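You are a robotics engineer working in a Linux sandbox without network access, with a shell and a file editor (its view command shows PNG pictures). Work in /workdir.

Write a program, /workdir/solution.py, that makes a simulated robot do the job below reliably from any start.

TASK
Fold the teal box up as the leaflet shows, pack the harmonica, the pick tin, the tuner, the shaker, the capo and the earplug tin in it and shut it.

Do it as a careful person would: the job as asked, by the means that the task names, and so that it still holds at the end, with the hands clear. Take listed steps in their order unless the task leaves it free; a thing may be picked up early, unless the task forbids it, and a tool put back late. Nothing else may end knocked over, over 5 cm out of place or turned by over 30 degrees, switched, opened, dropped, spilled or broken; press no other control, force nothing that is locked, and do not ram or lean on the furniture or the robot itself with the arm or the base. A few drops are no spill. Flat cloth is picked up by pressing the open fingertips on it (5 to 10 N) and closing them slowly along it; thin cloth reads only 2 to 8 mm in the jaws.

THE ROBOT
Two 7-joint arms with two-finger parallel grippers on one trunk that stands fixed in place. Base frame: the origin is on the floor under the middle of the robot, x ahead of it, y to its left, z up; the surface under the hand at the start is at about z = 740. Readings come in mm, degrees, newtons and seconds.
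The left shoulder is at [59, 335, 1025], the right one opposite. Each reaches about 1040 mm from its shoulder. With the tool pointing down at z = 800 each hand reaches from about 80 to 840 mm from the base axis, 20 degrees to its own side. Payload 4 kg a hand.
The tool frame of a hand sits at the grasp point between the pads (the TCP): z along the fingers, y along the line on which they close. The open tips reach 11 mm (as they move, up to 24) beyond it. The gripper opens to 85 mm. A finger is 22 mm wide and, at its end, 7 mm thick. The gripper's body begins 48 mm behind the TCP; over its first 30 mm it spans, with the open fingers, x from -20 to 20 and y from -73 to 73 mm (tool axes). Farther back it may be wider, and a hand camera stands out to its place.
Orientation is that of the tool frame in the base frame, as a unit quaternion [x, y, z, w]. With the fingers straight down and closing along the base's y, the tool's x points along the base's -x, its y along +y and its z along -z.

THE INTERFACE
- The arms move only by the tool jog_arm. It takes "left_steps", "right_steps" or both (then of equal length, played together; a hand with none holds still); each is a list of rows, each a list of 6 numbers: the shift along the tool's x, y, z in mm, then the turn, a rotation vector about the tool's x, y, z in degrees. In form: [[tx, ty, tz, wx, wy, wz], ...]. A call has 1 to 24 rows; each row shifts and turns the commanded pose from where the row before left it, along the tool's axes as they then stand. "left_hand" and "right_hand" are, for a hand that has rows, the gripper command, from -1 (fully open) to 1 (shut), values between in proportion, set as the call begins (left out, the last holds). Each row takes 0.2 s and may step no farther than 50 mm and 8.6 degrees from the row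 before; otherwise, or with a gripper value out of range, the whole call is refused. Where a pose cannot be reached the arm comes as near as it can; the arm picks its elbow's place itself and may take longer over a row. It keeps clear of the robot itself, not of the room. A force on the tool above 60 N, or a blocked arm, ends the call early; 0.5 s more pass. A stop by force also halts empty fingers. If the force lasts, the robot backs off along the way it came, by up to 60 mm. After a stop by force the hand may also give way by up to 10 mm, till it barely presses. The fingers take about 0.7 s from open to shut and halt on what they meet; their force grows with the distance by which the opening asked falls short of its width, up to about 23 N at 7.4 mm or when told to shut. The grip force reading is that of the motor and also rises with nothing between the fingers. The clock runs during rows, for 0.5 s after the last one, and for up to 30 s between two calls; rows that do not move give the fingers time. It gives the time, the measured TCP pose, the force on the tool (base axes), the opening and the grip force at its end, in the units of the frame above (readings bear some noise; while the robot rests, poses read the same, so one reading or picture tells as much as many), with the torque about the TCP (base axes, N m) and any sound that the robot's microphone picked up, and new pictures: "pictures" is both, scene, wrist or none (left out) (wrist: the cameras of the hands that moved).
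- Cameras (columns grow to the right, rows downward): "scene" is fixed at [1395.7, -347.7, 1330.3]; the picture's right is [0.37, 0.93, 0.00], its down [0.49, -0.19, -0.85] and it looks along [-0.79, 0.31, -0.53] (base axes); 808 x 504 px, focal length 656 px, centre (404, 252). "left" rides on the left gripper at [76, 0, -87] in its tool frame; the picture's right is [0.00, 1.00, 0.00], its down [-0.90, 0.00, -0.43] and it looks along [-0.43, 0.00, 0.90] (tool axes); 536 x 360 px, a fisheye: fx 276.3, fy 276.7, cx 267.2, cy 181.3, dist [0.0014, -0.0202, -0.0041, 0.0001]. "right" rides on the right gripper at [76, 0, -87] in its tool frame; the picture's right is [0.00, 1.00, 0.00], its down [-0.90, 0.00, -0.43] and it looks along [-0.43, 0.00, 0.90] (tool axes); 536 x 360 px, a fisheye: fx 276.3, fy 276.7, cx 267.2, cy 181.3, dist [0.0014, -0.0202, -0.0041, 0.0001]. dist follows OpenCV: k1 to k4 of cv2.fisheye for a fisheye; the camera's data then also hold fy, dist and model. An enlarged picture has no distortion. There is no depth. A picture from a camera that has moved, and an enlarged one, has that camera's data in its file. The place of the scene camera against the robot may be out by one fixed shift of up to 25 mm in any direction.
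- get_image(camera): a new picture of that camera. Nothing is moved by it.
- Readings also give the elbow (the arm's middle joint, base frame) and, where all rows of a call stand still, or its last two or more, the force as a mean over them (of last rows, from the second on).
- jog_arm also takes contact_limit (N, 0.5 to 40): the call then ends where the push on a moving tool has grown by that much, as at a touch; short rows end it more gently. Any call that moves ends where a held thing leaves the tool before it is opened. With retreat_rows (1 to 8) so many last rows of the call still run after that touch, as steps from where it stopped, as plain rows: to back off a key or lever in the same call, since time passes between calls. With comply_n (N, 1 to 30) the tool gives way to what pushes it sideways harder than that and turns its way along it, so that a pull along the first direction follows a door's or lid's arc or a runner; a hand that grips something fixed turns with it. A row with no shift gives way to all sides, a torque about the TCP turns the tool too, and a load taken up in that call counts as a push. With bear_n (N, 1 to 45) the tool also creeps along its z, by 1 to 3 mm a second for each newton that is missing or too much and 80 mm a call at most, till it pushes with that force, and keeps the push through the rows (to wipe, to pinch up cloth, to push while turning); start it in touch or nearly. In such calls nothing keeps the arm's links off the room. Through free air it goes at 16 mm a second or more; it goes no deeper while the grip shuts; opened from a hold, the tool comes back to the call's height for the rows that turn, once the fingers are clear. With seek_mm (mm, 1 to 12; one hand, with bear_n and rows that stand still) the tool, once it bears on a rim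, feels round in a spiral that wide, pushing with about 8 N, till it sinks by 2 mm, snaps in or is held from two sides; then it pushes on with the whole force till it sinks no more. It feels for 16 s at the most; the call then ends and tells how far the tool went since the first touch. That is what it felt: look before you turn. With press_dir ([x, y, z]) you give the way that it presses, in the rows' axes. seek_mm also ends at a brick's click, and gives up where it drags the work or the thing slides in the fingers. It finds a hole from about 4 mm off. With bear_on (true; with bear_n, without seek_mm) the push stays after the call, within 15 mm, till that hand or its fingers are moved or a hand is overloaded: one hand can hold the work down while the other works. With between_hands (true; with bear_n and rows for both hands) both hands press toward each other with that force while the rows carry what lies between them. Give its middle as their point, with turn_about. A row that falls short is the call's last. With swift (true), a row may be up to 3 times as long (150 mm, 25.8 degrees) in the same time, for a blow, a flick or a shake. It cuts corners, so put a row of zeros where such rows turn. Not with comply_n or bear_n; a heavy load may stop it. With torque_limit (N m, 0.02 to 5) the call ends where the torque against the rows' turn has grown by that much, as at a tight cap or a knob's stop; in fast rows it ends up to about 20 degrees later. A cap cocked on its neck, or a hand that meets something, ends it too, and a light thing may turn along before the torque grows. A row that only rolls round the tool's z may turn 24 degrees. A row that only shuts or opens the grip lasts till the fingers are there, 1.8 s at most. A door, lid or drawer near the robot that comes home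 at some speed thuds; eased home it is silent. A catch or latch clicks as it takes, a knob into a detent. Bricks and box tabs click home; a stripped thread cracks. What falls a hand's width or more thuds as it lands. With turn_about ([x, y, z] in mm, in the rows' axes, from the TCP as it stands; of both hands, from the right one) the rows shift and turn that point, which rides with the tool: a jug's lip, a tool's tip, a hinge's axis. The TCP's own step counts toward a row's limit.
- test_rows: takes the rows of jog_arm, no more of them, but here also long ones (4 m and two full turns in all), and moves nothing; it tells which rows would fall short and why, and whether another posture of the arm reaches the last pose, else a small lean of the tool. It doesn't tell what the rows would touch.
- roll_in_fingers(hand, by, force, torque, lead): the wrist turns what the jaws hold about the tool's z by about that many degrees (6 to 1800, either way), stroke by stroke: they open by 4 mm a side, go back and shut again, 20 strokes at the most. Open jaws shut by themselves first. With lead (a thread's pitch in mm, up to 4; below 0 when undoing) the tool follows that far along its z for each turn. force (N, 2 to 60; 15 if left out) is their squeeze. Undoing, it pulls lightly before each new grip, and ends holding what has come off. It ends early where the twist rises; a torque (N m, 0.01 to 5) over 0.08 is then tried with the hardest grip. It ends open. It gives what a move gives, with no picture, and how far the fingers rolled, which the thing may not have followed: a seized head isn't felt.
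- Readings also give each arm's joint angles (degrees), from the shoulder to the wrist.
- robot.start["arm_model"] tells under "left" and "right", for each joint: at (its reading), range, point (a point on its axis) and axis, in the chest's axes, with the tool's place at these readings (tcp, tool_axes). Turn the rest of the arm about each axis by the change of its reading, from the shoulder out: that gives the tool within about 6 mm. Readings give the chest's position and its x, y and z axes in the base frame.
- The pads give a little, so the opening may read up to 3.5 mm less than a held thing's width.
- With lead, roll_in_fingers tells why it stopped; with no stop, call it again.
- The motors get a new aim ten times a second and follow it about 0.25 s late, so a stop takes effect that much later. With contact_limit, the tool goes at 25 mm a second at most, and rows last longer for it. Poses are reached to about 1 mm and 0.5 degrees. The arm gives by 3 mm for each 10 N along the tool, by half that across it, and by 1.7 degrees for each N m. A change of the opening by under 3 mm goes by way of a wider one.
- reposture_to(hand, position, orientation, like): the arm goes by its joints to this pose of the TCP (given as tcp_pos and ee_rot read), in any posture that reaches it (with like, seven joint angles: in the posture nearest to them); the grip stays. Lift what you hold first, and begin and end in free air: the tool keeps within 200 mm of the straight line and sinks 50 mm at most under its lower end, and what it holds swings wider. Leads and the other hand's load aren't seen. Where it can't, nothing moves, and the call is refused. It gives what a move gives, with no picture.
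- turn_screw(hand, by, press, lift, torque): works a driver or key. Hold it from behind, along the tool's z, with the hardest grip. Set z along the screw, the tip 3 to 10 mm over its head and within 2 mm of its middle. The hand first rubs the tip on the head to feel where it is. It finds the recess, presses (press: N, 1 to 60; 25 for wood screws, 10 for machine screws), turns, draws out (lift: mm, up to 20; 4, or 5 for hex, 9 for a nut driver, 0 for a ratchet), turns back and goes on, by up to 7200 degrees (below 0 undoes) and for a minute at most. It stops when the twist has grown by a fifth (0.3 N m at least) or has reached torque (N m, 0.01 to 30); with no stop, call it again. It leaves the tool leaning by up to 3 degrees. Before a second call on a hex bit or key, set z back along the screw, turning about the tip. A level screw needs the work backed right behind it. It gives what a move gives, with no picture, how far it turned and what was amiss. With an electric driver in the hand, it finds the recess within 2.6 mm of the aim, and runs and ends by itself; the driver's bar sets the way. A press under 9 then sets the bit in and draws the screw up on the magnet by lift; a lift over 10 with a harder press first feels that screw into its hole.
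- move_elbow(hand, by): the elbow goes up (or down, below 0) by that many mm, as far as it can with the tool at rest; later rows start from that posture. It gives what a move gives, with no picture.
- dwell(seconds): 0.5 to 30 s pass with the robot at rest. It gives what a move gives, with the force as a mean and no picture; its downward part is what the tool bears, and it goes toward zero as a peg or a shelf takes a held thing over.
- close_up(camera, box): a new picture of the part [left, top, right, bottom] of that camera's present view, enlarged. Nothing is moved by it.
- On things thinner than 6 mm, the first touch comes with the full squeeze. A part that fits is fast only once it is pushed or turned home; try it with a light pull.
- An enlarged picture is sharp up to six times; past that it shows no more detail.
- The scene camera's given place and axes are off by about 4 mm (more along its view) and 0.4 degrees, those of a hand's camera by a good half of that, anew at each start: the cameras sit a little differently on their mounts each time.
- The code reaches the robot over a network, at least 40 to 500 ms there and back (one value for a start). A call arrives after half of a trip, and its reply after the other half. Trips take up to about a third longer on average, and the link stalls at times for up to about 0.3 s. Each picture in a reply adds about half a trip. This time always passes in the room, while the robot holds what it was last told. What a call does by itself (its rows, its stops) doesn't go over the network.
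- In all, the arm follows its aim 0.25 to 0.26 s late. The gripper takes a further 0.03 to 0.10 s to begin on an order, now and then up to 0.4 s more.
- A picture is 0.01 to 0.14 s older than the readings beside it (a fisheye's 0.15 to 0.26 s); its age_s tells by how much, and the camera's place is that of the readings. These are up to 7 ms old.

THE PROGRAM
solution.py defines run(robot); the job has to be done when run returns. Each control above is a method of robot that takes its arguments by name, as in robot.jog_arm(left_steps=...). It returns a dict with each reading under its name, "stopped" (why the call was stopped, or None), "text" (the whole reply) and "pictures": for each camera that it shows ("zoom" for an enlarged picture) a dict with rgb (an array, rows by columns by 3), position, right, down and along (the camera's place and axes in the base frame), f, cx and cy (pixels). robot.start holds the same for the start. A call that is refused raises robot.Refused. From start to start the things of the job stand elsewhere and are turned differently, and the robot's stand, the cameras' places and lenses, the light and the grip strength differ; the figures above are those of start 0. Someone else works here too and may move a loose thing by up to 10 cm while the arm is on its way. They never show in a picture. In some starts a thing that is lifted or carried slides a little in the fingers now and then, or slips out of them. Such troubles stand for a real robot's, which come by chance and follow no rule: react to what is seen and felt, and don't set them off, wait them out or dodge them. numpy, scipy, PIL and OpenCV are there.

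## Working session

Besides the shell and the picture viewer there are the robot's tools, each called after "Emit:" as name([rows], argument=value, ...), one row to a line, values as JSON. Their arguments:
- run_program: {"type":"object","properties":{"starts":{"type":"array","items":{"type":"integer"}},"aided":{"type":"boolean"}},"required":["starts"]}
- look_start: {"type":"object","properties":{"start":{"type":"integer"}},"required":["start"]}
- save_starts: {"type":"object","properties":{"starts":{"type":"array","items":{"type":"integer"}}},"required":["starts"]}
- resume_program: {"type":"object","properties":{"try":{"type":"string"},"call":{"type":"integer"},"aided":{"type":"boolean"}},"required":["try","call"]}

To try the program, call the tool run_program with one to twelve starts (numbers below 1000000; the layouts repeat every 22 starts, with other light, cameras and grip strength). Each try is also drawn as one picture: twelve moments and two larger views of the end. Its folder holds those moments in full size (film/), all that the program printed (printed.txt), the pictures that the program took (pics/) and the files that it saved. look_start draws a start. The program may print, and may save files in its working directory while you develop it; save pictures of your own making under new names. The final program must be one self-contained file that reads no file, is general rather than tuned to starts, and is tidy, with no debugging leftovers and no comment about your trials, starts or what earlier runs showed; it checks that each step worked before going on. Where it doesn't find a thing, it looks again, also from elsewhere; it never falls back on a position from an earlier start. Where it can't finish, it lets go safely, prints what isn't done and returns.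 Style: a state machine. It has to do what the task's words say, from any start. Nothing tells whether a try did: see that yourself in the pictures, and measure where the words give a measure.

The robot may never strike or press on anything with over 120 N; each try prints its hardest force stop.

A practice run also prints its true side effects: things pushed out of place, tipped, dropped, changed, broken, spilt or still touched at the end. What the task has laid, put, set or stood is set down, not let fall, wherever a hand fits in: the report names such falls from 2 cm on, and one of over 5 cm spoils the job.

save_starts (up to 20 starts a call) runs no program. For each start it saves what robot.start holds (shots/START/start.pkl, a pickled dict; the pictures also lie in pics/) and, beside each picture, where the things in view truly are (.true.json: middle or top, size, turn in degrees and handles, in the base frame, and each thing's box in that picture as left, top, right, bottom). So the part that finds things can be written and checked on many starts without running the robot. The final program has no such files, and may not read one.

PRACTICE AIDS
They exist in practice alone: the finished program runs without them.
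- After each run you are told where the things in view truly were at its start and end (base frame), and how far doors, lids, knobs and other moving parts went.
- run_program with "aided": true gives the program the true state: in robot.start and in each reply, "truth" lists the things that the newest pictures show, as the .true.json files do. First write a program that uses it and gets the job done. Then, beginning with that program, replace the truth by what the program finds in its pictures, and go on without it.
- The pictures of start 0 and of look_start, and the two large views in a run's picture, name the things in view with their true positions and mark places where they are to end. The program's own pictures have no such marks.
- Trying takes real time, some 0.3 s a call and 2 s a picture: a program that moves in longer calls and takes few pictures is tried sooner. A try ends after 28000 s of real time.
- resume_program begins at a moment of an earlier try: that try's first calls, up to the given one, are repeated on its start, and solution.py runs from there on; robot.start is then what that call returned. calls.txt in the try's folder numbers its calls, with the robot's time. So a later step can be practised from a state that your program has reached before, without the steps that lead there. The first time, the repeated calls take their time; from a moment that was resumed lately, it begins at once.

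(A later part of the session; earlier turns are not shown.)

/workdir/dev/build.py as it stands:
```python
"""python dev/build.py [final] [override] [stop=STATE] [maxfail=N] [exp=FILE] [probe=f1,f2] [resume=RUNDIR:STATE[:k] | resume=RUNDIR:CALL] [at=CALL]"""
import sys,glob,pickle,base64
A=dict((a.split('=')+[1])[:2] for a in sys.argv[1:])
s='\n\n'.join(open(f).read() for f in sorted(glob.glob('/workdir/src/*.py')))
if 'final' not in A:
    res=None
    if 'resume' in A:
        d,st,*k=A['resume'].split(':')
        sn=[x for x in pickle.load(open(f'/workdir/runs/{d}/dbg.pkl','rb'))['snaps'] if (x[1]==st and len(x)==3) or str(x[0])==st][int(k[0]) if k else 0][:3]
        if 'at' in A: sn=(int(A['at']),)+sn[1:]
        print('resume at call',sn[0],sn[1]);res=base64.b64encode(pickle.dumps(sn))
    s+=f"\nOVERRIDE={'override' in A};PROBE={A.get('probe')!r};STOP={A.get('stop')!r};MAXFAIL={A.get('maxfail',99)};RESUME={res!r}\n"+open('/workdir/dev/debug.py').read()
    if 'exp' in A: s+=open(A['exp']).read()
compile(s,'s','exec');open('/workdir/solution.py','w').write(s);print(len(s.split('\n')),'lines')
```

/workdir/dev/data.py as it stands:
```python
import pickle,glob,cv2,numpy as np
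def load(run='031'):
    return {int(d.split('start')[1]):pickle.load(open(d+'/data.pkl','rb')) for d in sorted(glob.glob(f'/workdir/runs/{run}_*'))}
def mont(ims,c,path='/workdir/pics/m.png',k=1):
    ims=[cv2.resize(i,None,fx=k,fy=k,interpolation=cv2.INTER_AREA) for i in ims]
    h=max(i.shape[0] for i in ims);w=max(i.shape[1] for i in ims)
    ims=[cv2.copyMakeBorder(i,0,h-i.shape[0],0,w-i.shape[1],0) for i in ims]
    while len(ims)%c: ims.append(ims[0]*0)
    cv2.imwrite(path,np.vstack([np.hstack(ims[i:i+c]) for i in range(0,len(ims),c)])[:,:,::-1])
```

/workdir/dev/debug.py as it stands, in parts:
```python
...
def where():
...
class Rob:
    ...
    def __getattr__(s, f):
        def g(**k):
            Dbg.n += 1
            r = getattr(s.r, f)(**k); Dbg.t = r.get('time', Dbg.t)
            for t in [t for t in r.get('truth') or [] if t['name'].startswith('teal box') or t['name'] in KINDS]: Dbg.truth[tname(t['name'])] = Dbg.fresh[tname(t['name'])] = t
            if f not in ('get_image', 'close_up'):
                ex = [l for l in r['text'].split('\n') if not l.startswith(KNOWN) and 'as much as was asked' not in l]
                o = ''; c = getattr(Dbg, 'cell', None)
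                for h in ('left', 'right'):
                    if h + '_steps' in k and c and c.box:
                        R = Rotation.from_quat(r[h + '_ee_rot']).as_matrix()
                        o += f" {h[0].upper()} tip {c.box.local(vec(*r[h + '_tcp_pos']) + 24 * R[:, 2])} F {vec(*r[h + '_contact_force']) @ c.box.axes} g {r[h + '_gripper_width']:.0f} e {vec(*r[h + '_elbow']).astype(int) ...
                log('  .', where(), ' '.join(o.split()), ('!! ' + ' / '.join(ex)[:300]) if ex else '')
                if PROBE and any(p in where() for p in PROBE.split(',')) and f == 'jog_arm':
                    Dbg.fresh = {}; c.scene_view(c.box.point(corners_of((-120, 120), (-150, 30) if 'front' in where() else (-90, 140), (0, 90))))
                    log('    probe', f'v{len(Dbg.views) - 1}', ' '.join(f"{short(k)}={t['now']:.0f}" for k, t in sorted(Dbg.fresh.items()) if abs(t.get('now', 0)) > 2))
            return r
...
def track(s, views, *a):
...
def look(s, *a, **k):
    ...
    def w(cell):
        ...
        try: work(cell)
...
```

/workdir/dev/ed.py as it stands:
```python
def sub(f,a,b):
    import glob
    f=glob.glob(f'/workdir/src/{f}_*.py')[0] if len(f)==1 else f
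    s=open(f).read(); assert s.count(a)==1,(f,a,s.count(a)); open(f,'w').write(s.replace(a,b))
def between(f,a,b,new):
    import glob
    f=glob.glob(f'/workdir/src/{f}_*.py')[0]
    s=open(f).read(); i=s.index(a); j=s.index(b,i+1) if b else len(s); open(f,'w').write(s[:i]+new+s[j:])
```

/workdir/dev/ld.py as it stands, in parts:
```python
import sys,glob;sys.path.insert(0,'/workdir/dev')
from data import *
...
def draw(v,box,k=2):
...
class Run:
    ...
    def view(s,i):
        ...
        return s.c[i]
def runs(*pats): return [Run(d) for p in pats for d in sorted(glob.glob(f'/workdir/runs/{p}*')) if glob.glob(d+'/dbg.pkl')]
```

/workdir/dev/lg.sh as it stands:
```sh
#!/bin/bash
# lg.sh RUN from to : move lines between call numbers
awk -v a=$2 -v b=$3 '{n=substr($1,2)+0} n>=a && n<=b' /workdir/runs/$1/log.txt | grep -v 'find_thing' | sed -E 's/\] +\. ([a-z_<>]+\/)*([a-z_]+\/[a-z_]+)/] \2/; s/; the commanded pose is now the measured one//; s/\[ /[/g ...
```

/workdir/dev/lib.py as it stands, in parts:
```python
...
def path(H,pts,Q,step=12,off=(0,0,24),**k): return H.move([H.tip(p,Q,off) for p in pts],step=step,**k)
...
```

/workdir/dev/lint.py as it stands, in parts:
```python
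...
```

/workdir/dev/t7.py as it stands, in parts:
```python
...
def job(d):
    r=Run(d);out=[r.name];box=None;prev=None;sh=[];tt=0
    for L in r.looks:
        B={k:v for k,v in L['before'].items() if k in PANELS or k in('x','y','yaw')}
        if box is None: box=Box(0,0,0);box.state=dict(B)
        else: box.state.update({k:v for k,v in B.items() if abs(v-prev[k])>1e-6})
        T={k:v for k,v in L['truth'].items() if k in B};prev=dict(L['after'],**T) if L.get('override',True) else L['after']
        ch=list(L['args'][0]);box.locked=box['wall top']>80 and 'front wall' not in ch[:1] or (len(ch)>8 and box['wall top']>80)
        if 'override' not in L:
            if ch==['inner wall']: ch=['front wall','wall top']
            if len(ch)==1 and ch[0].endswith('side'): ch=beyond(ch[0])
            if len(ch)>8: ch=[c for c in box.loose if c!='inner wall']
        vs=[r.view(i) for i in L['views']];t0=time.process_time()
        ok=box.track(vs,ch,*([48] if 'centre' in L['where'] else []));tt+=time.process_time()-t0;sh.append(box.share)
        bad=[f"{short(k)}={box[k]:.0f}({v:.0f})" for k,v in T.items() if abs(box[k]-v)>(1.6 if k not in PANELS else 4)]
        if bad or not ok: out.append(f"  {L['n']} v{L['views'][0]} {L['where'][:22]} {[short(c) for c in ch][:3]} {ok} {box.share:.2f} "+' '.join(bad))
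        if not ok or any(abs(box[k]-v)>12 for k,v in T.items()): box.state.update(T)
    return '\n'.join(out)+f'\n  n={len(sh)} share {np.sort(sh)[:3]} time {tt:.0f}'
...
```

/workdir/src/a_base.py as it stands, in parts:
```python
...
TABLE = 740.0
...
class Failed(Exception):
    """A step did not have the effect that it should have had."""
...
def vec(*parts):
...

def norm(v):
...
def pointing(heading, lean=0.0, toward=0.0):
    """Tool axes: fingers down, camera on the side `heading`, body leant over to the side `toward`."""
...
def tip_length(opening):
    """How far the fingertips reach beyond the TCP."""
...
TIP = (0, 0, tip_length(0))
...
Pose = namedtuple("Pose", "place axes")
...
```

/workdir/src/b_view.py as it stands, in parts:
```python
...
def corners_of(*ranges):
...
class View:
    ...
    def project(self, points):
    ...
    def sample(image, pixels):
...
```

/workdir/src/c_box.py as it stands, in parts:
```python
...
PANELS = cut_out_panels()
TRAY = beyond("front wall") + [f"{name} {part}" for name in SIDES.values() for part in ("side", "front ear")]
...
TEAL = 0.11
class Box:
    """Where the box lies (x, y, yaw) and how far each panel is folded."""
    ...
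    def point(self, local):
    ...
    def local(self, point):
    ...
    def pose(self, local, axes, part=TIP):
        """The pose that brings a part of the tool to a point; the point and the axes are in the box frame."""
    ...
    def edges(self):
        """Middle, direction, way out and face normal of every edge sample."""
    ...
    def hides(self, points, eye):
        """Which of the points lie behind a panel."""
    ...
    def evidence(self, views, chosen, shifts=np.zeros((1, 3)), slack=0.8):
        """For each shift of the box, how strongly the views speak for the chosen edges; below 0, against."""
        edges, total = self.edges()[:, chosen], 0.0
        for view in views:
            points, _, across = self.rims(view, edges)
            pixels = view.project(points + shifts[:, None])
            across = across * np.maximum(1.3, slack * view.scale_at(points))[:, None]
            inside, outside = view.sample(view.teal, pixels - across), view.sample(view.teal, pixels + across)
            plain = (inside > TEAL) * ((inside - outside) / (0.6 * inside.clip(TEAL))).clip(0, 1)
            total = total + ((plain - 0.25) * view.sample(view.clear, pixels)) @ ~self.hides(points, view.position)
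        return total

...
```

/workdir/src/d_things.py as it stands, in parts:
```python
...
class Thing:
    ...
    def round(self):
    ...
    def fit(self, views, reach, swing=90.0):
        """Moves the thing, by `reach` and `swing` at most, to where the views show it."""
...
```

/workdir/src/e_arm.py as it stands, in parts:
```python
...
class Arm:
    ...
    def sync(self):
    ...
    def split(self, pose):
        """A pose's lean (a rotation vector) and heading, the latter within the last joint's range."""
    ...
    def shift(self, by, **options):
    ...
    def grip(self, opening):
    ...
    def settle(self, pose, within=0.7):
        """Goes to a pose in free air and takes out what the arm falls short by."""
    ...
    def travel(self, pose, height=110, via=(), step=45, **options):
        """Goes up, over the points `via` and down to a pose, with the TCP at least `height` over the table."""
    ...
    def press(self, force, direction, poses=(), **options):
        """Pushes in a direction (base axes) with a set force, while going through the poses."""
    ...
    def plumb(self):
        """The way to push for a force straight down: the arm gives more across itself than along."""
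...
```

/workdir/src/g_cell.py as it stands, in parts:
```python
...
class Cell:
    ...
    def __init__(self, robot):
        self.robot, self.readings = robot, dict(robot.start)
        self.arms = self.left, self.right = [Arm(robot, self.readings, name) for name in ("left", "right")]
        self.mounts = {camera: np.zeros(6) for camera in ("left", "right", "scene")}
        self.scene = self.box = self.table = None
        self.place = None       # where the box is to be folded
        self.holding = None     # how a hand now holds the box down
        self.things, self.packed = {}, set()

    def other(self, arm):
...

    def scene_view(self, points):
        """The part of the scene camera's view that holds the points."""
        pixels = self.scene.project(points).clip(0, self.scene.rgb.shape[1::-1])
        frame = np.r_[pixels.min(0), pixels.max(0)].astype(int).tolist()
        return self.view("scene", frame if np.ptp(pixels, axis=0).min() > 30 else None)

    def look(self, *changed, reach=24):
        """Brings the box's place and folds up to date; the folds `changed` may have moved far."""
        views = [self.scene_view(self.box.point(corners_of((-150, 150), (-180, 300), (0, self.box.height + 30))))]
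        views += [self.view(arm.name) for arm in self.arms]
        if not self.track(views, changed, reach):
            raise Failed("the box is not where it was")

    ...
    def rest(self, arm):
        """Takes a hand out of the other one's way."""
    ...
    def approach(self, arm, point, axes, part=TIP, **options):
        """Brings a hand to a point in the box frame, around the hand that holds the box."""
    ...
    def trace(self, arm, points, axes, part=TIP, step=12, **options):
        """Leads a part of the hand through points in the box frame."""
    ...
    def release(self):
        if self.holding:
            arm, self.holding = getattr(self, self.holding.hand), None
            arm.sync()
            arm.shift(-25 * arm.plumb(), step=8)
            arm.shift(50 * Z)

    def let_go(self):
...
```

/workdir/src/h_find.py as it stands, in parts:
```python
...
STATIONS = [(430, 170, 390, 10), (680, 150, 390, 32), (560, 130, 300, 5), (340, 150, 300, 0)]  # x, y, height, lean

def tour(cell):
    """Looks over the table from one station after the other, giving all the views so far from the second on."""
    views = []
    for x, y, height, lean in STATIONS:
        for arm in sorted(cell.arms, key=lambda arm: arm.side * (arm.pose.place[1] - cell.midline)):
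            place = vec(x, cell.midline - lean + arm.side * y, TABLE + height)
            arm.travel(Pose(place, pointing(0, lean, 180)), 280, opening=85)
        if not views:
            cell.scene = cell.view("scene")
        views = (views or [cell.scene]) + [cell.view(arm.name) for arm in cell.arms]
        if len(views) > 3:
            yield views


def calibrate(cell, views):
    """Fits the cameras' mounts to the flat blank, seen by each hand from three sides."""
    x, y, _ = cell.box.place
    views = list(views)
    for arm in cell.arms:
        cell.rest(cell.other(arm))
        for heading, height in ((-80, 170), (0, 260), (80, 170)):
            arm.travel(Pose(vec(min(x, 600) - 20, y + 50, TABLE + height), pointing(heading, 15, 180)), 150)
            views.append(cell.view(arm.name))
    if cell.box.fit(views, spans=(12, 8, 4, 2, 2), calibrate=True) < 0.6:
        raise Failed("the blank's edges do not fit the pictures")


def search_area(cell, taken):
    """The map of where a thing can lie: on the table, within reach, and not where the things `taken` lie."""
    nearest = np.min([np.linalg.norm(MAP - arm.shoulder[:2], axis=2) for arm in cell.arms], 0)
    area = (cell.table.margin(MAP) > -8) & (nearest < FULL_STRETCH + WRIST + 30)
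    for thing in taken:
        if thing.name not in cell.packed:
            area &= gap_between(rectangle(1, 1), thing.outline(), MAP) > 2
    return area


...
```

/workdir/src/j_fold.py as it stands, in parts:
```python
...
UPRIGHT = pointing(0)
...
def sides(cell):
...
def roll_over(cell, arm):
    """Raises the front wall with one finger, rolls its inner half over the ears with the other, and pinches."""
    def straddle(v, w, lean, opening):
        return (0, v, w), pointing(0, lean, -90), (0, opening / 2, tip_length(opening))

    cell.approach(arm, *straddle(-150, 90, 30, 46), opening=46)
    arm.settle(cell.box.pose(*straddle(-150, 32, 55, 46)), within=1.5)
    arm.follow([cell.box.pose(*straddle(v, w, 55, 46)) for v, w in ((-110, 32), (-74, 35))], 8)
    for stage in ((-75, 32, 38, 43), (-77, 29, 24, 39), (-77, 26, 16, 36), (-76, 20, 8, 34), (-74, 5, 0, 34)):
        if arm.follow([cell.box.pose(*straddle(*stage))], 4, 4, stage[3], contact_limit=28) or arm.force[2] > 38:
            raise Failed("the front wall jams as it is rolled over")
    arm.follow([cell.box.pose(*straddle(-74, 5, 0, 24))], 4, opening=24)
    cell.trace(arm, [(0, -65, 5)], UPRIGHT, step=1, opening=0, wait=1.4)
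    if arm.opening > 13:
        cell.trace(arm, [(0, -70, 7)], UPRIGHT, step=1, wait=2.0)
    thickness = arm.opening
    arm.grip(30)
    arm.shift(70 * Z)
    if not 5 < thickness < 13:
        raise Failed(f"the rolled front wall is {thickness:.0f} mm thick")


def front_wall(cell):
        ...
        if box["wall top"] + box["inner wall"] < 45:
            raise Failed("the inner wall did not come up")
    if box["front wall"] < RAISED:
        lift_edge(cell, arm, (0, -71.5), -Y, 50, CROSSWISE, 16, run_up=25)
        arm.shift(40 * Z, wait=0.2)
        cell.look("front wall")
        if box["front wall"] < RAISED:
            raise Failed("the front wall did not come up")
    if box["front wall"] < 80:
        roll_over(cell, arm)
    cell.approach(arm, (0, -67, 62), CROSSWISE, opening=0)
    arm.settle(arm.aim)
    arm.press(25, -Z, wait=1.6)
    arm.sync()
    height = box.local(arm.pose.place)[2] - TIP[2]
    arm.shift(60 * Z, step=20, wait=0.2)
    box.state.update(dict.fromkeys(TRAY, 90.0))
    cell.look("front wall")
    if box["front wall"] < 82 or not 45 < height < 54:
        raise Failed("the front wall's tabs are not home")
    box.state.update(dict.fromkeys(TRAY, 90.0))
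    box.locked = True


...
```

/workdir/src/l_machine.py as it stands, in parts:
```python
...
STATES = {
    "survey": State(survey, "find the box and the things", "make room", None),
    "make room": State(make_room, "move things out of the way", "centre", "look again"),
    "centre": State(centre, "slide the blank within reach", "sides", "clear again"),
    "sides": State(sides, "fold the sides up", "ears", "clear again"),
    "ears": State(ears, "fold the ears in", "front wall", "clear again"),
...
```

```bash
cd /workdir; cat > /tmp/e2.py <<'EOF'

def front_wall_x(cell):
    arm = cell.right; left = cell.left; box = cell.box
    for a in cell.arms[1:]: a.sync()
    cell.trace(arm, [(0, -66, 20)], UPRIGHT, step=3, opening=18)
    cell.trace(arm, [(0, -65, 20)], UPRIGHT, step=1, opening=0, wait=1.0)
    cell.trace(arm, [(0, -66, 12)], UPRIGHT, step=1)
    cell.trace(arm, [(0, -66, 4)], UPRIGHT, step=1)
    cell.trace(arm, [(0, -66, -3)], UPRIGHT, step=1, wait=1.0)
    arm.sync(); arm.grip(30)
    arm.shift(70 * Z)
    raise SystemExit
STATES['front wall'] = STATES['front wall']._replace(work=front_wall_x)
EOF
python dev/build.py resume=038_start79:225 at=238 exp=/tmp/e2.py probe=front_wall_x
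```

```text
resume at call 238 front wall
1863 lines
```

Emit:
resume_program(try="038_start79", call=238, aided=true)

```text
start 79: the program ran to its end; ended at 443 s after 19 calls; force stops 0; side effects: fan box is still touched; picture: runs/039_start79/film.png
truly, at the start (base frame, mm): teal box middle [622.0, 21.0, 741.0], turned 4.0 degrees; harmonica middle [346.0, 84.0, 750.0], turned 119.0 degrees; teal box inside top [622.0, 23.0, 743.0], turned 4.0 degrees; pick tin middle [312.0, -47.0, 748.0], turned -67.0 degrees; tuner middle [318.0, 294.0, 751.0], turned -128.0 degrees; shaker middle [839.0, -38.0, 750.0], turned -62.0 degrees; capo middle [749.0, 335.0, 749.0], turned 26.0 degrees; earplug tin middle [941.0, 105.0, 749.0], turned -74.0 degrees; teal box left lid wing middle [498.0, 201.0, 741.0], turned to 0.0 degrees (shut 90.0, open 0.0); teal box lid middle [608.0, 206.0, 741.0], turned to -0.0 degrees (shut 90.0, open 0.0); teal box lid flap middle [602.0, 291.0, 741.0], turned to 0.0 degrees (shut 90.0, open 0.0); teal box left back ear middle [495.0, 107.0, 741.0], turned to 0.0 degrees (shut 90.0, open 0.0); teal box left front ear middle [509.0, -85.0, 741.0], turned to -0.0 degrees (shut 90.0, open 0.0); teal box inner wall middle [633.0, -127.0, 741.0], turned to -0.0 degrees (shut 90.0, open 0.0); teal box back wall middle [615.0, 116.0, 741.0], turned to -0.0 degrees (shut 90.0, open 0.0); teal box wall top middle [631.0, -101.0, 741.0], turned to -0.0 degrees (shut 90.0, open 0.0)
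truly, at the end (base frame, mm): teal box middle [510.0, 13.0, 741.0], turned 2.0 degrees; harmonica middle [296.0, 88.0, 750.0], turned 90.0 degrees; teal box inside top [509.0, 15.0, 743.0], turned 2.0 degrees; pick tin middle [295.0, -49.0, 748.0], turned -75.0 degrees; tuner middle [318.0, 294.0, 751.0], turned -128.0 degrees; shaker middle [839.0, -38.0, 750.0], turned -62.0 degrees; capo middle [749.0, 335.0, 749.0], turned 26.0 degrees; earplug tin middle [941.0, 105.0, 749.0], turned -74.0 degrees; teal box inner wall middle [513.0, -66.0, 795.0], turned to 69.8 degrees (shut 90.0, open 0.0); teal box wall top middle [514.0, -87.0, 782.0], turned to 34.5 degrees (shut 90.0, open 0.0); teal box back wall middle [506.0, 108.0, 742.0], turned to 0.5 degrees (shut 90.0, open 0.0); teal box front wall middle [513.0, -73.0, 760.0], turned to 52.2 degrees (shut 90.0, open 0.0); teal box left back ear middle [434.0, 79.0, 767.0], turned to 88.5 degrees (shut 90.0, open 0.0); teal box right back ear middle [579.0, 84.0, 767.0], turned to 90.0 degrees (shut 90.0, open 0.0); teal box left front ear middle [443.0, -58.0, 768.0], turned to 88.7 degrees (shut 90.0, open 0.0); teal box right front ear middle [582.0, -53.0, 767.0], turned to 88.7 degrees (shut 90.0, open 0.0)
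truly, parts that move: teal box left lid wing turns from 90 (shut) to 0 (open) degrees: 0 at the start, 0 to 0.2 on the way, 0.2 at the end; teal box lid turns from 90 (shut) to 0 (open) degrees: -0 at the start, -0.5 to -0 on the way, -0.2 at the end; teal box lid flap turns from 90 (shut) to 0 (open) degrees: 0 at the start, 0 to 0.2 on the way, 0.2 at the end; teal box left back ear turns from 90 (shut) to 0 (open) degrees: 0 at the start, -19.1 to 154.4 on the way, 88.5 at the end; teal box left front ear turns from 90 (shut) to 0 (open) degrees: -0 at the start, -19.1 to 158.3 on the way, 88.7 at the end; teal box inner wall turns from 90 (shut) to 0 (open) degrees: -0 at the start, -0.3 to 120.2 on the way, 69.8 at the end; teal box back wall turns from 90 (shut) to 0 (open) degrees: -0 at the start, -0 to 0.5 on the way, 0.5 at the end; teal box wall top turns from 90 (shut) to 0 (open) degrees: -0 at the start, -0 to 67.5 on the way, 34.5 at the end
```

```bash
cd /workdir; dev/lg.sh 039_start79 0 999 | sed -E 's/ +/ /g'
```

```text
[240 423s] front_wall_x/trace R tip [-0.2 -63.2 13.8] F [0. 0.8 -1.3] g 22 !! stopped in row 6 (right hand): the held thing left the tool
[241 423s] probe v1 fbe=90 ffe=90 fw=89 iw=109 nbe=89 nfe=90 wt=56
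[242 424s] front_wall_x/trace R tip [-2.1 -64.5 16.7] F [-0.3 2.4 1.4] g 21 !! stopped in row 1 (right hand): the held thing left the tool
[243 424s] probe v2 fbe=90 ffe=90 fw=89 iw=105 nbe=89 nfe=90 wt=56
[244 426s] front_wall_x/trace R tip [-0.1 -64.6 19. ] F [-0.2 3.1 -0.3] g 19 
[245 426s] probe v3 fbe=90 ffe=90 fw=89 iw=107 nbe=88 nfe=90 wt=55
[246 429s] front_wall_x/trace R tip [-0.1 -69. 18.9] F [-1.1 -2.9 1.2] g 9 
[247 429s] probe v4 fbe=90 ffe=90 fw=91 iw=120 nbe=88 nfe=90 wt=59
[248 432s] front_wall_x/trace R tip [-0. -68.9 18.8] F [-6.9 -6.5 16.5] g 9 
[249 432s] probe v5 fbe=90 ffe=90 fw=90 iw=119 nbe=88 nfe=90 wt=60
[250 435s] front_wall_x/trace R tip [0.8 -68.8 16. ] F [-7.7 -5.8 24.9] g 9 
[251 435s] probe v6 fbe=90 ffe=90 fw=90 iw=119 nbe=88 nfe=90 wt=61
[252 439s] front_wall_x/trace R tip [2.6 -69.1 10.2] F [-4.9 -5.7 24.6] g 9 
[253 439s] probe v7 fbe=90 ffe=90 fw=90 iw=118 nbe=88 nfe=90 wt=62
[254 441s] front_wall_x/grip R tip [2.6 -68.8 10.9] F [1.6 1.2 1.9] g 31 
[255 441s] probe v8 fbe=90 ffe=90 fw=89 iw=108 nbe=88 nfe=90 wt=55
[256 443s] front_wall_x/shift R tip [0.4 -68.4 66.8] F [0.5 -0.6 -0.2] g 30 
[257 443s] probe v9 fbe=90 ffe=89 fw=52 iw=70 nbe=88 nfe=89 wt=34
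[257 443s] END stopped
```

```bash
cd /workdir; cat > /tmp/e2.py <<'EOF'

def front_wall_x(cell):
    arm = cell.right; left = cell.left; box = cell.box
    arm.aim = cell.box.pose((0, -74, 5), UPRIGHT, (0, 12, tip_length(24)))
    cell.trace(arm, [(0, -65, 5)], UPRIGHT, step=1, opening=0, wait=1.4)
    cell.trace(arm, [(0, -68, 8)], UPRIGHT, step=2, opening=16)
    cell.trace(arm, [(25, -67.5, 11)], pointing(0, 15, 0), step=6)
    arm.grip(5)
    cell.release()
    axes = pointing(80, 22, 180)
    cell.trace(left, [(-50, 25, 75), (-50, -67, 70)], axes, step=25)
    left.settle(box.pose((-50, -67, 61), axes), within=1.5)
    left.press(15, left.plumb(), wait=1.0)
    left.press(25, left.plumb(), wait=1.0)
    left.press(35, left.plumb(), wait=1.0, bear_on=True)
    left.sync()
    arm.grip(14)
    arm.grip(30)
    left.shift(-25 * left.plumb(), step=8)
    arm.shift(70 * Z)
    raise SystemExit
STATES['front wall'] = STATES['front wall']._replace(work=front_wall_x)
EOF
python dev/build.py resume=038_start79:225 at=238 exp=/tmp/e2.py probe=front_wall_x
```

```text
resume at call 238 front wall
1872 lines
```

Emit:
resume_program(try="038_start79", call=238, aided=true)

```text
start 79: the program ran to its end; ended at 454 s after 35 calls; force stops 0; side effects: none; picture: runs/040_start79/film.png
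truly, at the start (base frame, mm): teal box middle [622.0, 21.0, 741.0], turned 4.0 degrees; harmonica middle [346.0, 84.0, 750.0], turned 119.0 degrees; teal box inside top [622.0, 23.0, 743.0], turned 4.0 degrees; pick tin middle [312.0, -47.0, 748.0], turned -67.0 degrees; tuner middle [318.0, 294.0, 751.0], turned -128.0 degrees; shaker middle [839.0, -38.0, 750.0], turned -62.0 degrees; capo middle [749.0, 335.0, 749.0], turned 26.0 degrees; earplug tin middle [941.0, 105.0, 749.0], turned -74.0 degrees; teal box left lid wing middle [498.0, 201.0, 741.0], turned to 0.0 degrees (shut 90.0, open 0.0); teal box lid middle [608.0, 206.0, 741.0], turned to -0.0 degrees (shut 90.0, open 0.0); teal box lid flap middle [602.0, 291.0, 741.0], turned to 0.0 degrees (shut 90.0, open 0.0); teal box left back ear middle [495.0, 107.0, 741.0], turned to 0.0 degrees (shut 90.0, open 0.0); teal box left front ear middle [509.0, -85.0, 741.0], turned to -0.0 degrees (shut 90.0, open 0.0); teal box inner wall middle [633.0, -127.0, 741.0], turned to -0.0 degrees (shut 90.0, open 0.0); teal box back wall middle [615.0, 116.0, 741.0], turned to -0.0 degrees (shut 90.0, open 0.0); teal box wall top middle [631.0, -101.0, 741.0], turned to -0.0 degrees (shut 90.0, open 0.0)
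truly, at the end (base frame, mm): teal box middle [509.0, 16.0, 742.0], turned 2.0 degrees; harmonica middle [296.0, 88.0, 750.0], turned 90.0 degrees; teal box inside top [509.0, 18.0, 743.0], turned 2.0 degrees; pick tin middle [295.0, -49.0, 748.0], turned -75.0 degrees; tuner middle [318.0, 294.0, 751.0], turned -128.0 degrees; shaker middle [839.0, -38.0, 750.0], turned -62.0 degrees; capo middle [749.0, 335.0, 749.0], turned 26.0 degrees; earplug tin middle [941.0, 105.0, 749.0], turned -74.0 degrees; teal box wall top middle [512.0, -53.0, 789.0], turned to 86.3 degrees (shut 90.0, open 0.0); teal box inner wall middle [512.0, -49.0, 766.0], turned to 92.8 degrees (shut 90.0, open 0.0); teal box front wall middle [512.0, -56.0, 765.0], turned to 89.4 degrees (shut 90.0, open 0.0); teal box right front ear middle [579.0, -50.0, 765.0], turned to 89.6 degrees (shut 90.0, open 0.0); teal box left side middle [412.0, 13.0, 765.0], turned to 89.1 degrees (shut 90.0, open 0.0); teal box right side middle [606.0, 19.0, 765.0], turned to 89.1 degrees (shut 90.0, open 0.0); teal box left back ear middle [436.0, 82.0, 765.0], turned to 88.2 degrees (shut 90.0, open 0.0); teal box right back ear middle [577.0, 87.0, 765.0], turned to 90.0 degrees (shut 90.0, open 0.0)
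truly, parts that move: teal box left lid wing turns from 90 (shut) to 0 (open) degrees: 0 at the start, 0 to 0 on the way, 0 at the end; teal box lid turns from 90 (shut) to 0 (open) degrees: -0 at the start, -0 to -0 on the way, -0 at the end; teal box lid flap turns from 90 (shut) to 0 (open) degrees: 0 at the start, 0 to 0 on the way, 0 at the end; teal box left back ear turns from 90 (shut) to 0 (open) degrees: 0 at the start, 0 to 88.6 on the way, 88.2 at the end; teal box left front ear turns from 90 (shut) to 0 (open) degrees: -0 at the start, -0 to -0 on the way, -0 at the end; teal box inner wall turns from 90 (shut) to 0 (open) degrees: -0 at the start, -0 to 120.8 on the way, 92.8 at the end; teal box back wall turns from 90 (shut) to 0 (open) degrees: -0 at the start, -0.1 to 0.3 on the way, -0.1 at the end; teal box wall top turns from 90 (shut) to 0 (open) degrees: -0 at the start, -0 to 86.3 on the way, 86.3 at the end
```

```bash
cd /workdir; dev/lg.sh 040_start79 0 999 e| sed -E 's/ +/ /g'
```

```text
[240 424s] front_wall_x/trace R tip [-0.6 -69. 3.4] F [-0.9 -6.2 1.1] g 9 e [305 -130 1301] 
[241 424s] probe v1 fbe=90 ffe=90 fw=90 iw=118 nbe=89 ns=88 wt=61
[242 426s] front_wall_x/trace R tip [-1.7 -65.5 5.3] F [1.1 2.3 -3.2] g 16 e [305 -134 1304] 
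[243 426s] probe v2 fbe=90 ffe=90 fw=90 iw=114 nbe=89 ns=88 wt=55
[244 428s] front_wall_x/trace R tip [24.2 -65.8 9.9] F [-1.4 2.5 0.9] g 16 e [372 -145 1235] 
[245 428s] probe v3 fbe=90 ffe=90 fs=88 fw=90 iw=115 nbe=89 wt=55
[246 430s] front_wall_x/grip R tip [24.3 -68.9 9.7] F [-1.8 -1.6 -0.4] g 9 e [372 -145 1232] 
[247 430s] probe v4 fbe=90 ffe=90 fs=88 fw=91 iw=120 nbe=89 wt=59
[248 432s] release/shift L tip [-0.3 22.6 6.6] F [-0.3 0.3 2.9] g 0 e [315 161 1309] 
[249 432s] probe v5 fbe=90 ffe=90 fs=88 fw=90 iw=120 nbe=88 wt=60
[250 433s] release/shift L tip [0.1 23.1 56.2] F [0.7 -0.7 -0.2] g 0 e [288 165 1337] 
[251 433s] probe v6 fbe=90 ffe=90 fs=88 fw=90 iw=120 nbe=88 wt=60
[252 436s] front_wall_x/trace L tip [-56.5 -60.9 46.8] F [-0.4 6. 2.3] g 0 e [100 7 1292] 
[253 436s] probe v7 fbe=90 ffe=90 fs=88 fw=90 iw=119 nbe=88 ns=88 wt=60
[254 438s] front_wall_x/settle L tip [-56.3 -61.1 37.2] F [0.3 4.4 3.1] g 0 e [104 3 1290] 
[255 438s] probe v8 fbe=90 ffe=90 fs=88 fw=90 iw=119 nbe=88 ns=88 wt=60
[256 439s] front_wall_x/settle L tip [-51. -69.8 59.6] F [-0. -1. 0.2] g 0 e [95 11 1296] 
[257 439s] probe v9 fbe=90 ffe=90 fs=88 fw=90 iw=119 nbe=88 ns=88 wt=60
[258 441s] front_wall_x/settle L tip [-49.8 -66.8 63.1] F [-0.3 0.3 0.4] g 0 e [97 13 1301] 
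[259 441s] probe v10 fbe=90 ffe=90 fs=88 fw=90 iw=119 nbe=88 ns=88 wt=60
[260 443s] front_wall_x/press L tip [-50.7 -65.1 52.9] F [0.1 -1.4 14.6] g 0 e [101 15 1299] 
[261 443s] probe v11 fbe=90 ffe=90 fs=88 fw=90 iw=119 nbe=88 ns=88 wt=61
[262 445s] front_wall_x/press L tip [-50.7 -65.2 52.5] F [0.7 0.2 26.2] g 0 e [97 12 1301] 
[263 445s] probe v12 fbe=90 ffe=90 fs=88 fw=90 iw=116 nbe=88 ns=88 wt=63
[264 447s] front_wall_x/press L tip [-50.8 -64.3 50.6] F [-1.2 1.7 36.2] g 0 e [94 16 1301] !! heard: click, click
[265 447s] probe v13 fbe=90 ffe=90 fs=89 fw=90 iw=99 nbe=88 ns=89 wt=82
[266 449s] front_wall_x/grip R tip [24.8 -66.7 9.8] F [0.3 -0.4 0.3] g 14 e [373 -144 1236] 
[267 449s] probe v14 fbe=90 ffe=90 fs=89 fw=90 iw=94 nbe=88 ns=89 wt=85
[268 450s] front_wall_x/grip R tip [24.4 -66.6 9.9] F [0.1 0.6 -0.7] g 29 e [373 -144 1236] 
[269 450s] probe v15 fbe=90 ffe=90 fs=89 fw=90 iw=93 nbe=88 ns=89 wt=86
[270 452s] front_wall_x/shift L tip [-51.1 -63.6 52.1] F [-0.5 0.4 1.2] g 0 e [99 11 1296] 
[271 452s] probe v16 fbe=90 ffe=90 fs=89 fw=89 iw=93 nbe=88 ns=89 wt=86
[272 454s] front_wall_x/shift R tip [24.7 -67.6 80.8] F [-0.5 0.2 -0.6] g 29 e [352 -156 1269] 
[273 454s] probe v17 fbe=90 ffe=90 fs=89 fw=89 iw=93 nbe=88 ns=89 wt=86
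[273 454s] END stopped
```

```bash
cd /workdir
cat > /tmp/ed6.py <<'EOF'
import sys;sys.path.insert(0,'/workdir/dev')
from ed import *
sub('j','''    thickness = arm.opening
    arm.grip(30)
    arm.shift(70 * Z)
    if not 5 < thickness < 13:
        raise Failed(f"the rolled front wall is {thickness:.0f} mm thick")
''','''    if not 5 < arm.opening < 13:
        raise Failed(f"the rolled front wall is {arm.opening:.0f} mm thick")


def seat_tabs(cell):
    """The right hand leans aside and keeps the rolled wall together, while the left one presses on its top."""
    left, right, axes = cell.left, cell.right, pointing(80, 22, 180)
    cell.trace(right, [(0, -68, 8)], UPRIGHT, step=2, opening=16)
    cell.trace(right, [(25, -67.5, 11)], pointing(0, 15, 0), step=6)
    right.grip(5)
    cell.release()
    cell.trace(left, [(-50, 25, 75), (-50, -67, 70)], axes, step=25)
    left.settle(cell.box.pose((-50, -67, 61), axes), within=1.5)
    left.press(40, left.plumb(), wait=2.0, bear_on=True)
    right.grip(30)
    left.sync()
    height = cell.box.local(left.aim.place + left.aim.axes @ TIP)[2]
    left.shift(-30 * left.plumb(), step=8)
    right.shift(70 * Z)
    cell.approach(left, (-40, 150, 110), pointing(60, 15, 120))
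    cell.approach(right, (0, -100, 110), UPRIGHT)
    if not 45 < height < 52.5:
        raise Failed(f"the front wall's top stays {height:.0f} mm high")
''')
between('j','''    if box["front wall"] < 80:
        roll_over''','''    box.state.update(dict.fromkeys(TRAY, 90.0))
    box.locked''','''    if box["front wall"] < 80:
        roll_over(cell, arm)
    else:
        cell.approach(arm, (0, -68, 70), UPRIGHT, opening=30)
        cell.trace(arm, [(0, -68, 8)], UPRIGHT, contact_limit=10)
    seat_tabs(cell)
    box.state.update(dict.fromkeys(TRAY, 90.0))
    cell.look("front wall")
    if box["front wall"] < 82:
        raise Failed("the front wall's tabs are not home")
''')
sub('g','''            arm.shift(50 * Z)
''','''            arm.shift(50 * Z, wait=0.2)
            arm.sync()
''')
EOF
python /tmp/ed6.py; cat > dev/t9.py <<'EOF'
from ld import *
# logged look errors
def short(n): return ''.join(w[0] for w in n.replace('wing','Wing').split()) if n in PANELS else n
for r in runs(*sys.argv[1:]):
    for L in r.looks:
        bad=[f"{short(k)}={L['after'][k]:.0f}({v:.0f})" for k,v in L['truth'].items() if k in L['after'] and abs(L['after'][k]-v)>(2.2 if k not in PANELS else 6 if k in L['args'][0] and k not in('wall top','inner wall') else 12) and k!='inner wall']
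        if bad: print(r.name[9:],L['n'],f"v{L['views'][0]}",L['where'].replace('/look/track','')[:24],[short(c) for c in L['args'][0]][:2],*bad)
EOF
cd dev; python t9.py 038 | grep -v "^67 \(2[4-9]\|3\)\|^79 \(2[4-9]\|3\)" | cut -c1-130
```

```text
68 226 v67 front_wall ['fw', 'wt'] fw=7(16)
68 512 v149 shut/bring_lid_over/crea ['l'] l=28(66)
68 543 v155 shut ['l'] l=99(93)
69 224 v65 front_wall ['fw', 'wt'] fw=-1(15)
69 317 v83 lid_flaps/crease ['fW'] fW=61(96)
69 325 v86 lid_flaps/crease ['fW'] fW=62(101)
69 333 v89 lid_flaps/crease ['fW'] fW=62(103)
70 211 v61 front_wall ['fw', 'wt'] fw=0(8)
70 500 v143 shut/bring_lid_over/crea ['l'] l=29(67)
70 528 v149 shut ['l'] l=85(92)
70 542 v152 look_again/track ['bw', 'l'] f=81(87) l=86(92) bw=96(87)
70 545 v157 shut [] f=75(87)
70 553 v160 shut/bring_lid_over/hold [] f=72(88)
70 564 v163 shut/bring_lid_over ['l'] f=71(87)
70 578 v166 look_again/track ['bw', 'l'] fW=81(95) f=71(87)
70 581 v171 shut [] fW=80(95) f=70(87)
70 589 v174 shut/bring_lid_over/hold [] fW=83(95) f=72(87)
70 600 v177 shut/bring_lid_over ['l'] f=71(87) fW=79(95)
70 614 v180 look_again/track ['bw', 'l'] f=73(87) fW=83(95)
70 617 v185 shut [] fW=81(95) f=70(87)
70 625 v188 shut/bring_lid_over/hold [] f=69(88)
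70 636 v191 shut/bring_lid_over ['l'] f=71(87) fW=78(95)
74 233 v68 front_wall ['fw', 'wt'] fw=1(8)
74 522 v150 shut/bring_lid_over/crea ['l'] l=28(66)
74 550 v156 shut ['l'] l=99(92)
76 120 v35 sides/crease/fold_side ['ns'] y=-70(-68)
76 142 v41 sides/crease/fold_side ['fs'] x=538(533) y=-51(-68)
76 151 v44 sides/crease ['fs', 'ffe'] fbe=8(-1) x=536(533) y=-51(-68)
76 159 v47 ears/crease ['ffe'] ffe=76(94) x=536(533) y=-51(-68)
76 167 v50 ears/crease ['ffe'] ffe=61(97) x=536(533) y=-51(-68)
76 175 v53 ears/crease ['ffe'] ffe=63(98) x=536(533) y=-51(-68)
76 261 v79 front_wall ['fw', 'wt'] fw=11(22) wt=14(37) x=537(535) y=-46(-63)
76 301 v90 front_wall ['fw'] fw=23(43) y=-48(-65)
76 326 v93 clear_again/look_again/t ['fw', 'wt'] fw=49(55)
76 369 v104 lid_flaps/crease/hold [] x=541(536)
76 401 v110 lid_flaps/crease ['f'] f=41(49) x=542(537) y=-49(-67)
76 417 v113 lid_flaps/crease ['fW'] fW=62(95) x=539(535) y=-48(-66)
76 425 v116 lid_flaps/crease ['fW'] fW=62(101) nW=105(92) y=-48(-66)
76 433 v119 lid_flaps/crease ['fW'] x=540(535) y=-48(-66)
76 638 v187 shut/bring_lid_over ['l'] x=537(534) yaw=-5(0)
76 654 v190 shut ['l'] l=85(93) y=-72(-83)
77 525 v150 shut/bring_lid_over/crea ['l'] l=29(67)
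79 209 v61 front_wall ['fw', 'wt'] fw=5(13)
82 227 v65 front_wall ['fw', 'wt'] fw=0(11)
82 524 v149 shut/bring_lid_over/crea ['l'] l=27(64)
87 491 v141 shut/bring_lid_over/crea ['l'] l=29(66)
```

```bash
cd /workdir/dev; cat > t10.py <<'EOF'
from ld import *
# t10.py RUN:call ... : draws the look's views with fitted edges, teal map below
ims=[]
for a in sys.argv[1:]:
    n,c=a.split(':');r=runs(n)[0];L=[L for L in r.looks if L['n']==int(c)][0];b=Box(0,0,0);b.state=dict(L['after'])
    vs=[r.view(i) for i in L['views'][-3:]];f=lambda im:cv2.resize(im,None,fx=min(420/im.shape[1],282/im.shape[0]),fy=min(420/im.shape[1],282/im.shape[0]),interpolation=cv2.INTER_AREA)
    ims+=[f(draw(v,b,1)) for v in vs]
    if len(sys.argv)<4: ims+=[f(np.dstack([np.uint8((v.teal*700).clip(0,255))]*2+[np.uint8(v.teal>TEAL)*255])) for v in vs]
mont(ims,3)
EOF
python t10.py 038_start76:142 038_start69:317
```

```text
(no output)
```

View /workdir/pics/m.png

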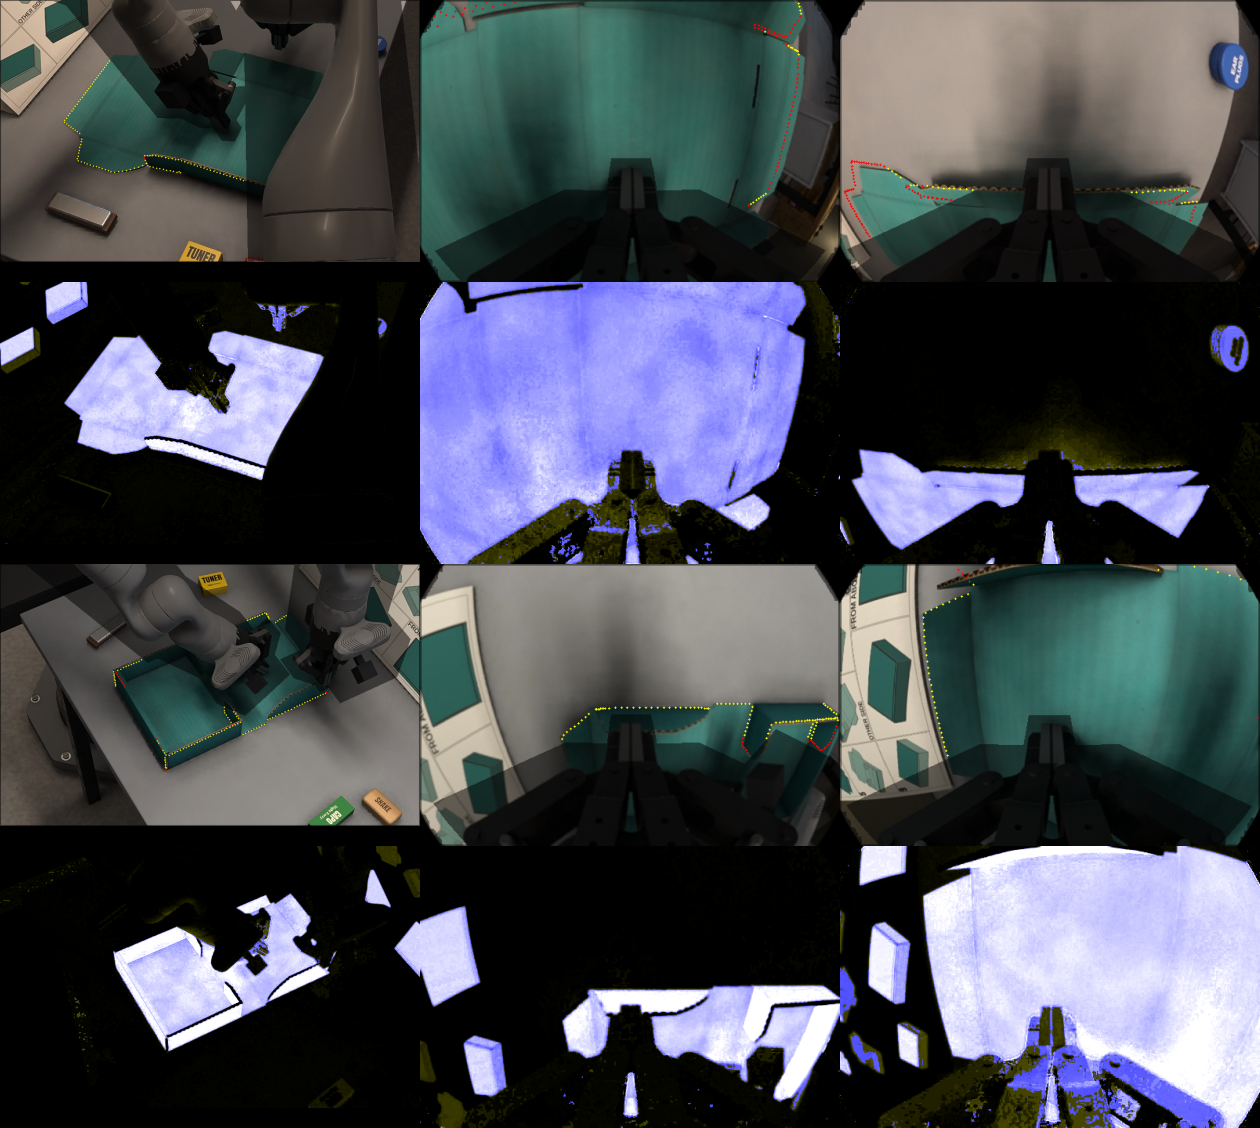

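```bash
cd /workdir/dev; cat > x1.py <<'EOF'
from ld import *
for r in runs('038'):
    print(r.name,r.mounts['scene'].round(1),np.round(r.views[0]['pic']['position']))
r=runs('038_start76')[0];d=r.snaps[1][2];b=Box(0,0,0);b.state=d['box']
mont([draw(r.view(0),b,1)],1)
EOF
python x1.py
```

```text
038_start67 [-0.9  8.7  0.4  0.1  0.3 -0.1] [1170. -572. 1392.]
038_start68 [ 2.2  4.5 -2.9 -0.3  0.1  0.4] [1531. -343. 1606.]
038_start69 [-4.3 -3.7  7.2 -0.  -0.5  0.1] [1207. -423. 1872.]
038_start70 [ 7.4 -1.6 13.7 -0.3 -0.1 -0.2] [1279. -516. 1773.]
038_start74 [-5.9  4.3  6.3 -0.3 -0.2  0.2] [1329. -360. 1323.]
038_start76 [0. 0. 0. 0. 0. 0.] [  60. -293. 1510.]
038_start77 [-3.8  1.9  6.8 -0.8 -0.3 -0.2] [1152.  -84. 1635.]
038_start79 [ 1.4 -6.3 19.4  0.2 -0.2 -0.1] [1390. -428. 1761.]
038_start82 [ 6.8  4.8 -4.6 -0.4  0.3  0.2] [ 804. -776. 1626.]
038_start87 [ 7.3  5.8  6.2 -0.3 -0.3 -0.1] [1369. -741. 1521.]
```

View /workdir/pics/m.png

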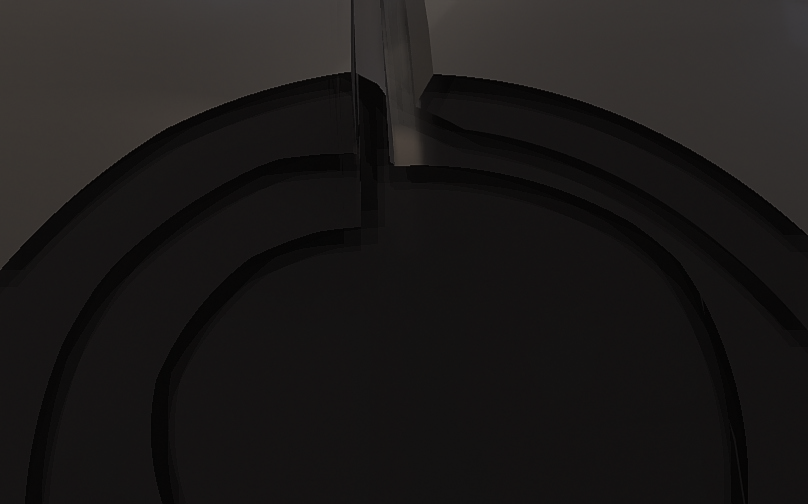

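```bash
cd /workdir; cat > /tmp/ed7.py <<'EOF'
import sys;sys.path.insert(0,'/workdir/dev')
from ed import *
between('h','def tour(','def search_area','''def tour(cell):
    """Looks over the table from one station after the other.

    From the second on, it gives the scene view that the arms block least, and all the hands' views so far.
    """
    scenes, views = [], []
    for x, y, height, lean in STATIONS:
        for arm in sorted(cell.arms, key=lambda arm: arm.side * (arm.pose.place[1] - cell.midline)):
            place = vec(x, cell.midline - lean + arm.side * y, TABLE + height)
            arm.travel(Pose(place, pointing(0, lean, 180)), 280, opening=85)
        scenes.append(cell.view("scene"))
        views += [cell.view(arm.name) for arm in cell.arms]
        if len(scenes) > 1:
            yield [max(scenes, key=lambda view: view.clear.sum()), *views]


def calibrate(cell, views):
    """Fits the cameras' mounts to the flat blank, seen by each hand from three sides."""
    box, cell.scene = cell.box, views[0]
    scenes, views = views[:1], views[1:]
    for arm in cell.arms:
        cell.rest(cell.other(arm))
        for heading, height in ((-80, 170), (0, 260), (80, 170)):
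            arm.travel(Pose(vec(min(box["x"], 600) - 20, box["y"] + 50, TABLE + height), pointing(heading, 15, 180)), 150)
            views.append(cell.view(arm.name))
        scenes.append(cell.scene_view())
    cell.rest(arm)
    scenes.append(cell.scene_view())
    box.fit(views + scenes, spans=(24, 12, 8, 4, 2, 2), calibrate=True)
    if box.fit(scenes, spans=[2]) < 0.6:
        cell.scene = None
    if box.fit(views, spans=(4, 2)) < 0.6:
        raise Failed("the blank's edges do not fit the pictures")


''')
between('g','    def scene_view(','        if not self.track','''    def scene_view(self):
        """The part of the scene camera's view that holds the box."""
        points = self.box.point(corners_of((-150, 150), (-180, 300), (0, self.box.height + 30)))
        pixels = self.scene.project(points).clip(0, self.scene.rgb.shape[1::-1])
        frame = np.r_[pixels.min(0), pixels.max(0)].astype(int).tolist()
        return self.view("scene", frame if np.ptp(pixels, axis=0).min() > 30 else None)

    def look(self, *changed, reach=24):
        """Brings the box's place and folds up to date; the folds `changed` may have moved far."""
        views = ([self.scene_view()] if self.scene else []) + [self.view(arm.name) for arm in self.arms]
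''')
sub('g','''        self.scene = self.box = self.table = None
''','''        self.box = self.table = None
        self.scene = None       # a whole view of the scene camera, if that camera is of use
''')
sub('/workdir/dev/debug.py',"c.scene_view(c.box.point(corners_of((-120, 120), (-150, 30) if 'front' in where() else (-90, 140), (0, 90))))","c.scene_view()")
sub('c','''            total = total + ((plain - 0.25) * view.sample(view.clear, pixels)) @ ~self.hides(points, view.position)
''','''            rays = (view.position - points) / np.linalg.norm(view.position - points, axis=1, keepdims=True)
            facing = (abs(rays * edges[3]).sum(1) * 0 + abs((rays * edges[3]).sum(1)) / 0.2).clip(0, 1) ** 2
            weight = facing * ~self.hides(points, view.position)    # seen edge-on, a crease looks like a cut edge
            total = total + ((plain - 0.25) * view.sample(view.clear, pixels)) @ weight
''')
sub('c','abs(rays * edges[3]).sum(1) * 0 + ','')
EOF
python /tmp/ed7.py; cat > dev/t7.py <<'EOF'
from ld import *
# t7.py [wrist] [only=substr] RUNS : re-runs every logged look from its true-ish prior
import time
from multiprocessing import Pool
cv2.setNumThreads(1)
A=[a for a in sys.argv[1:] if a[0].isdigit()];W='wrist' in sys.argv;O=([a[5:] for a in sys.argv if a.startswith('only=')]+[''])[0]
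def short(n): return ''.join(w[0] for w in n.replace('wing','Wing').split()) if n in PANELS else n
def job(d):
    r=Run(d);out=[];sh=[]
    for L in r.looks:
        if 'again' in L['where']: break
        if O not in L['where'] or not L['args'][0] and O: continue
        box=Box(0,0,0);box.state=dict(L['before']);box.locked=L['locked'];ch=L['args'][0]
        T={k:v for k,v in L['truth'].items() if k in box.state}
        vs=[r.view(i) for i in L['views'] if not((W or r.name=='038_start76') and r.views[i]['cam']=='scene')]
        ok=box.track(vs,*L['args'])
        bad=[f"{short(k)}={box[k]:.0f}({v:.0f})" for k,v in T.items() if k not in('inner wall',) and abs(box[k]-v)>(2.2 if k not in PANELS else 5 if k in ch and k not in('wall top','front wall') else 16) and not(k=='lid' and 60<v<70 and box[k]<33)]
        if bad or not ok: out.append(f"{r.name[9:]} {L['n']} {L['where'][:14]} {[short(c) for c in ch][:1]} {'' if ok else 'LOST'} "+' '.join(bad))
    return '\n'.join(out)
for o in Pool(2).imap(job,[d for p in A for d in sorted(glob.glob(f'/workdir/runs/{p}*'))]):
    if o: print(o,flush=True)
EOF
python dev/lint.py; cd dev; python t7.py 038; python t10.py 038_start68:512 038_start70:528 038_start68:543
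```

```text
67 245 front_wall/loo ['fw']  wt=90(42)
68 543 shut/look/trac ['l']  l=98(93)
69 224 front_wall/loo ['fw']  fw=-1(15)
70 528 shut/look/trac ['l']  l=87(92)
77 554 shut/look/trac ['l']  l=104(93)
79 249 front_wall/loo ['fw']  wt=91(34)
82 227 front_wall/loo ['fw']  fw=57(11) wt=21(41)
87 519 shut/look/trac ['l']  l=99(93)
```

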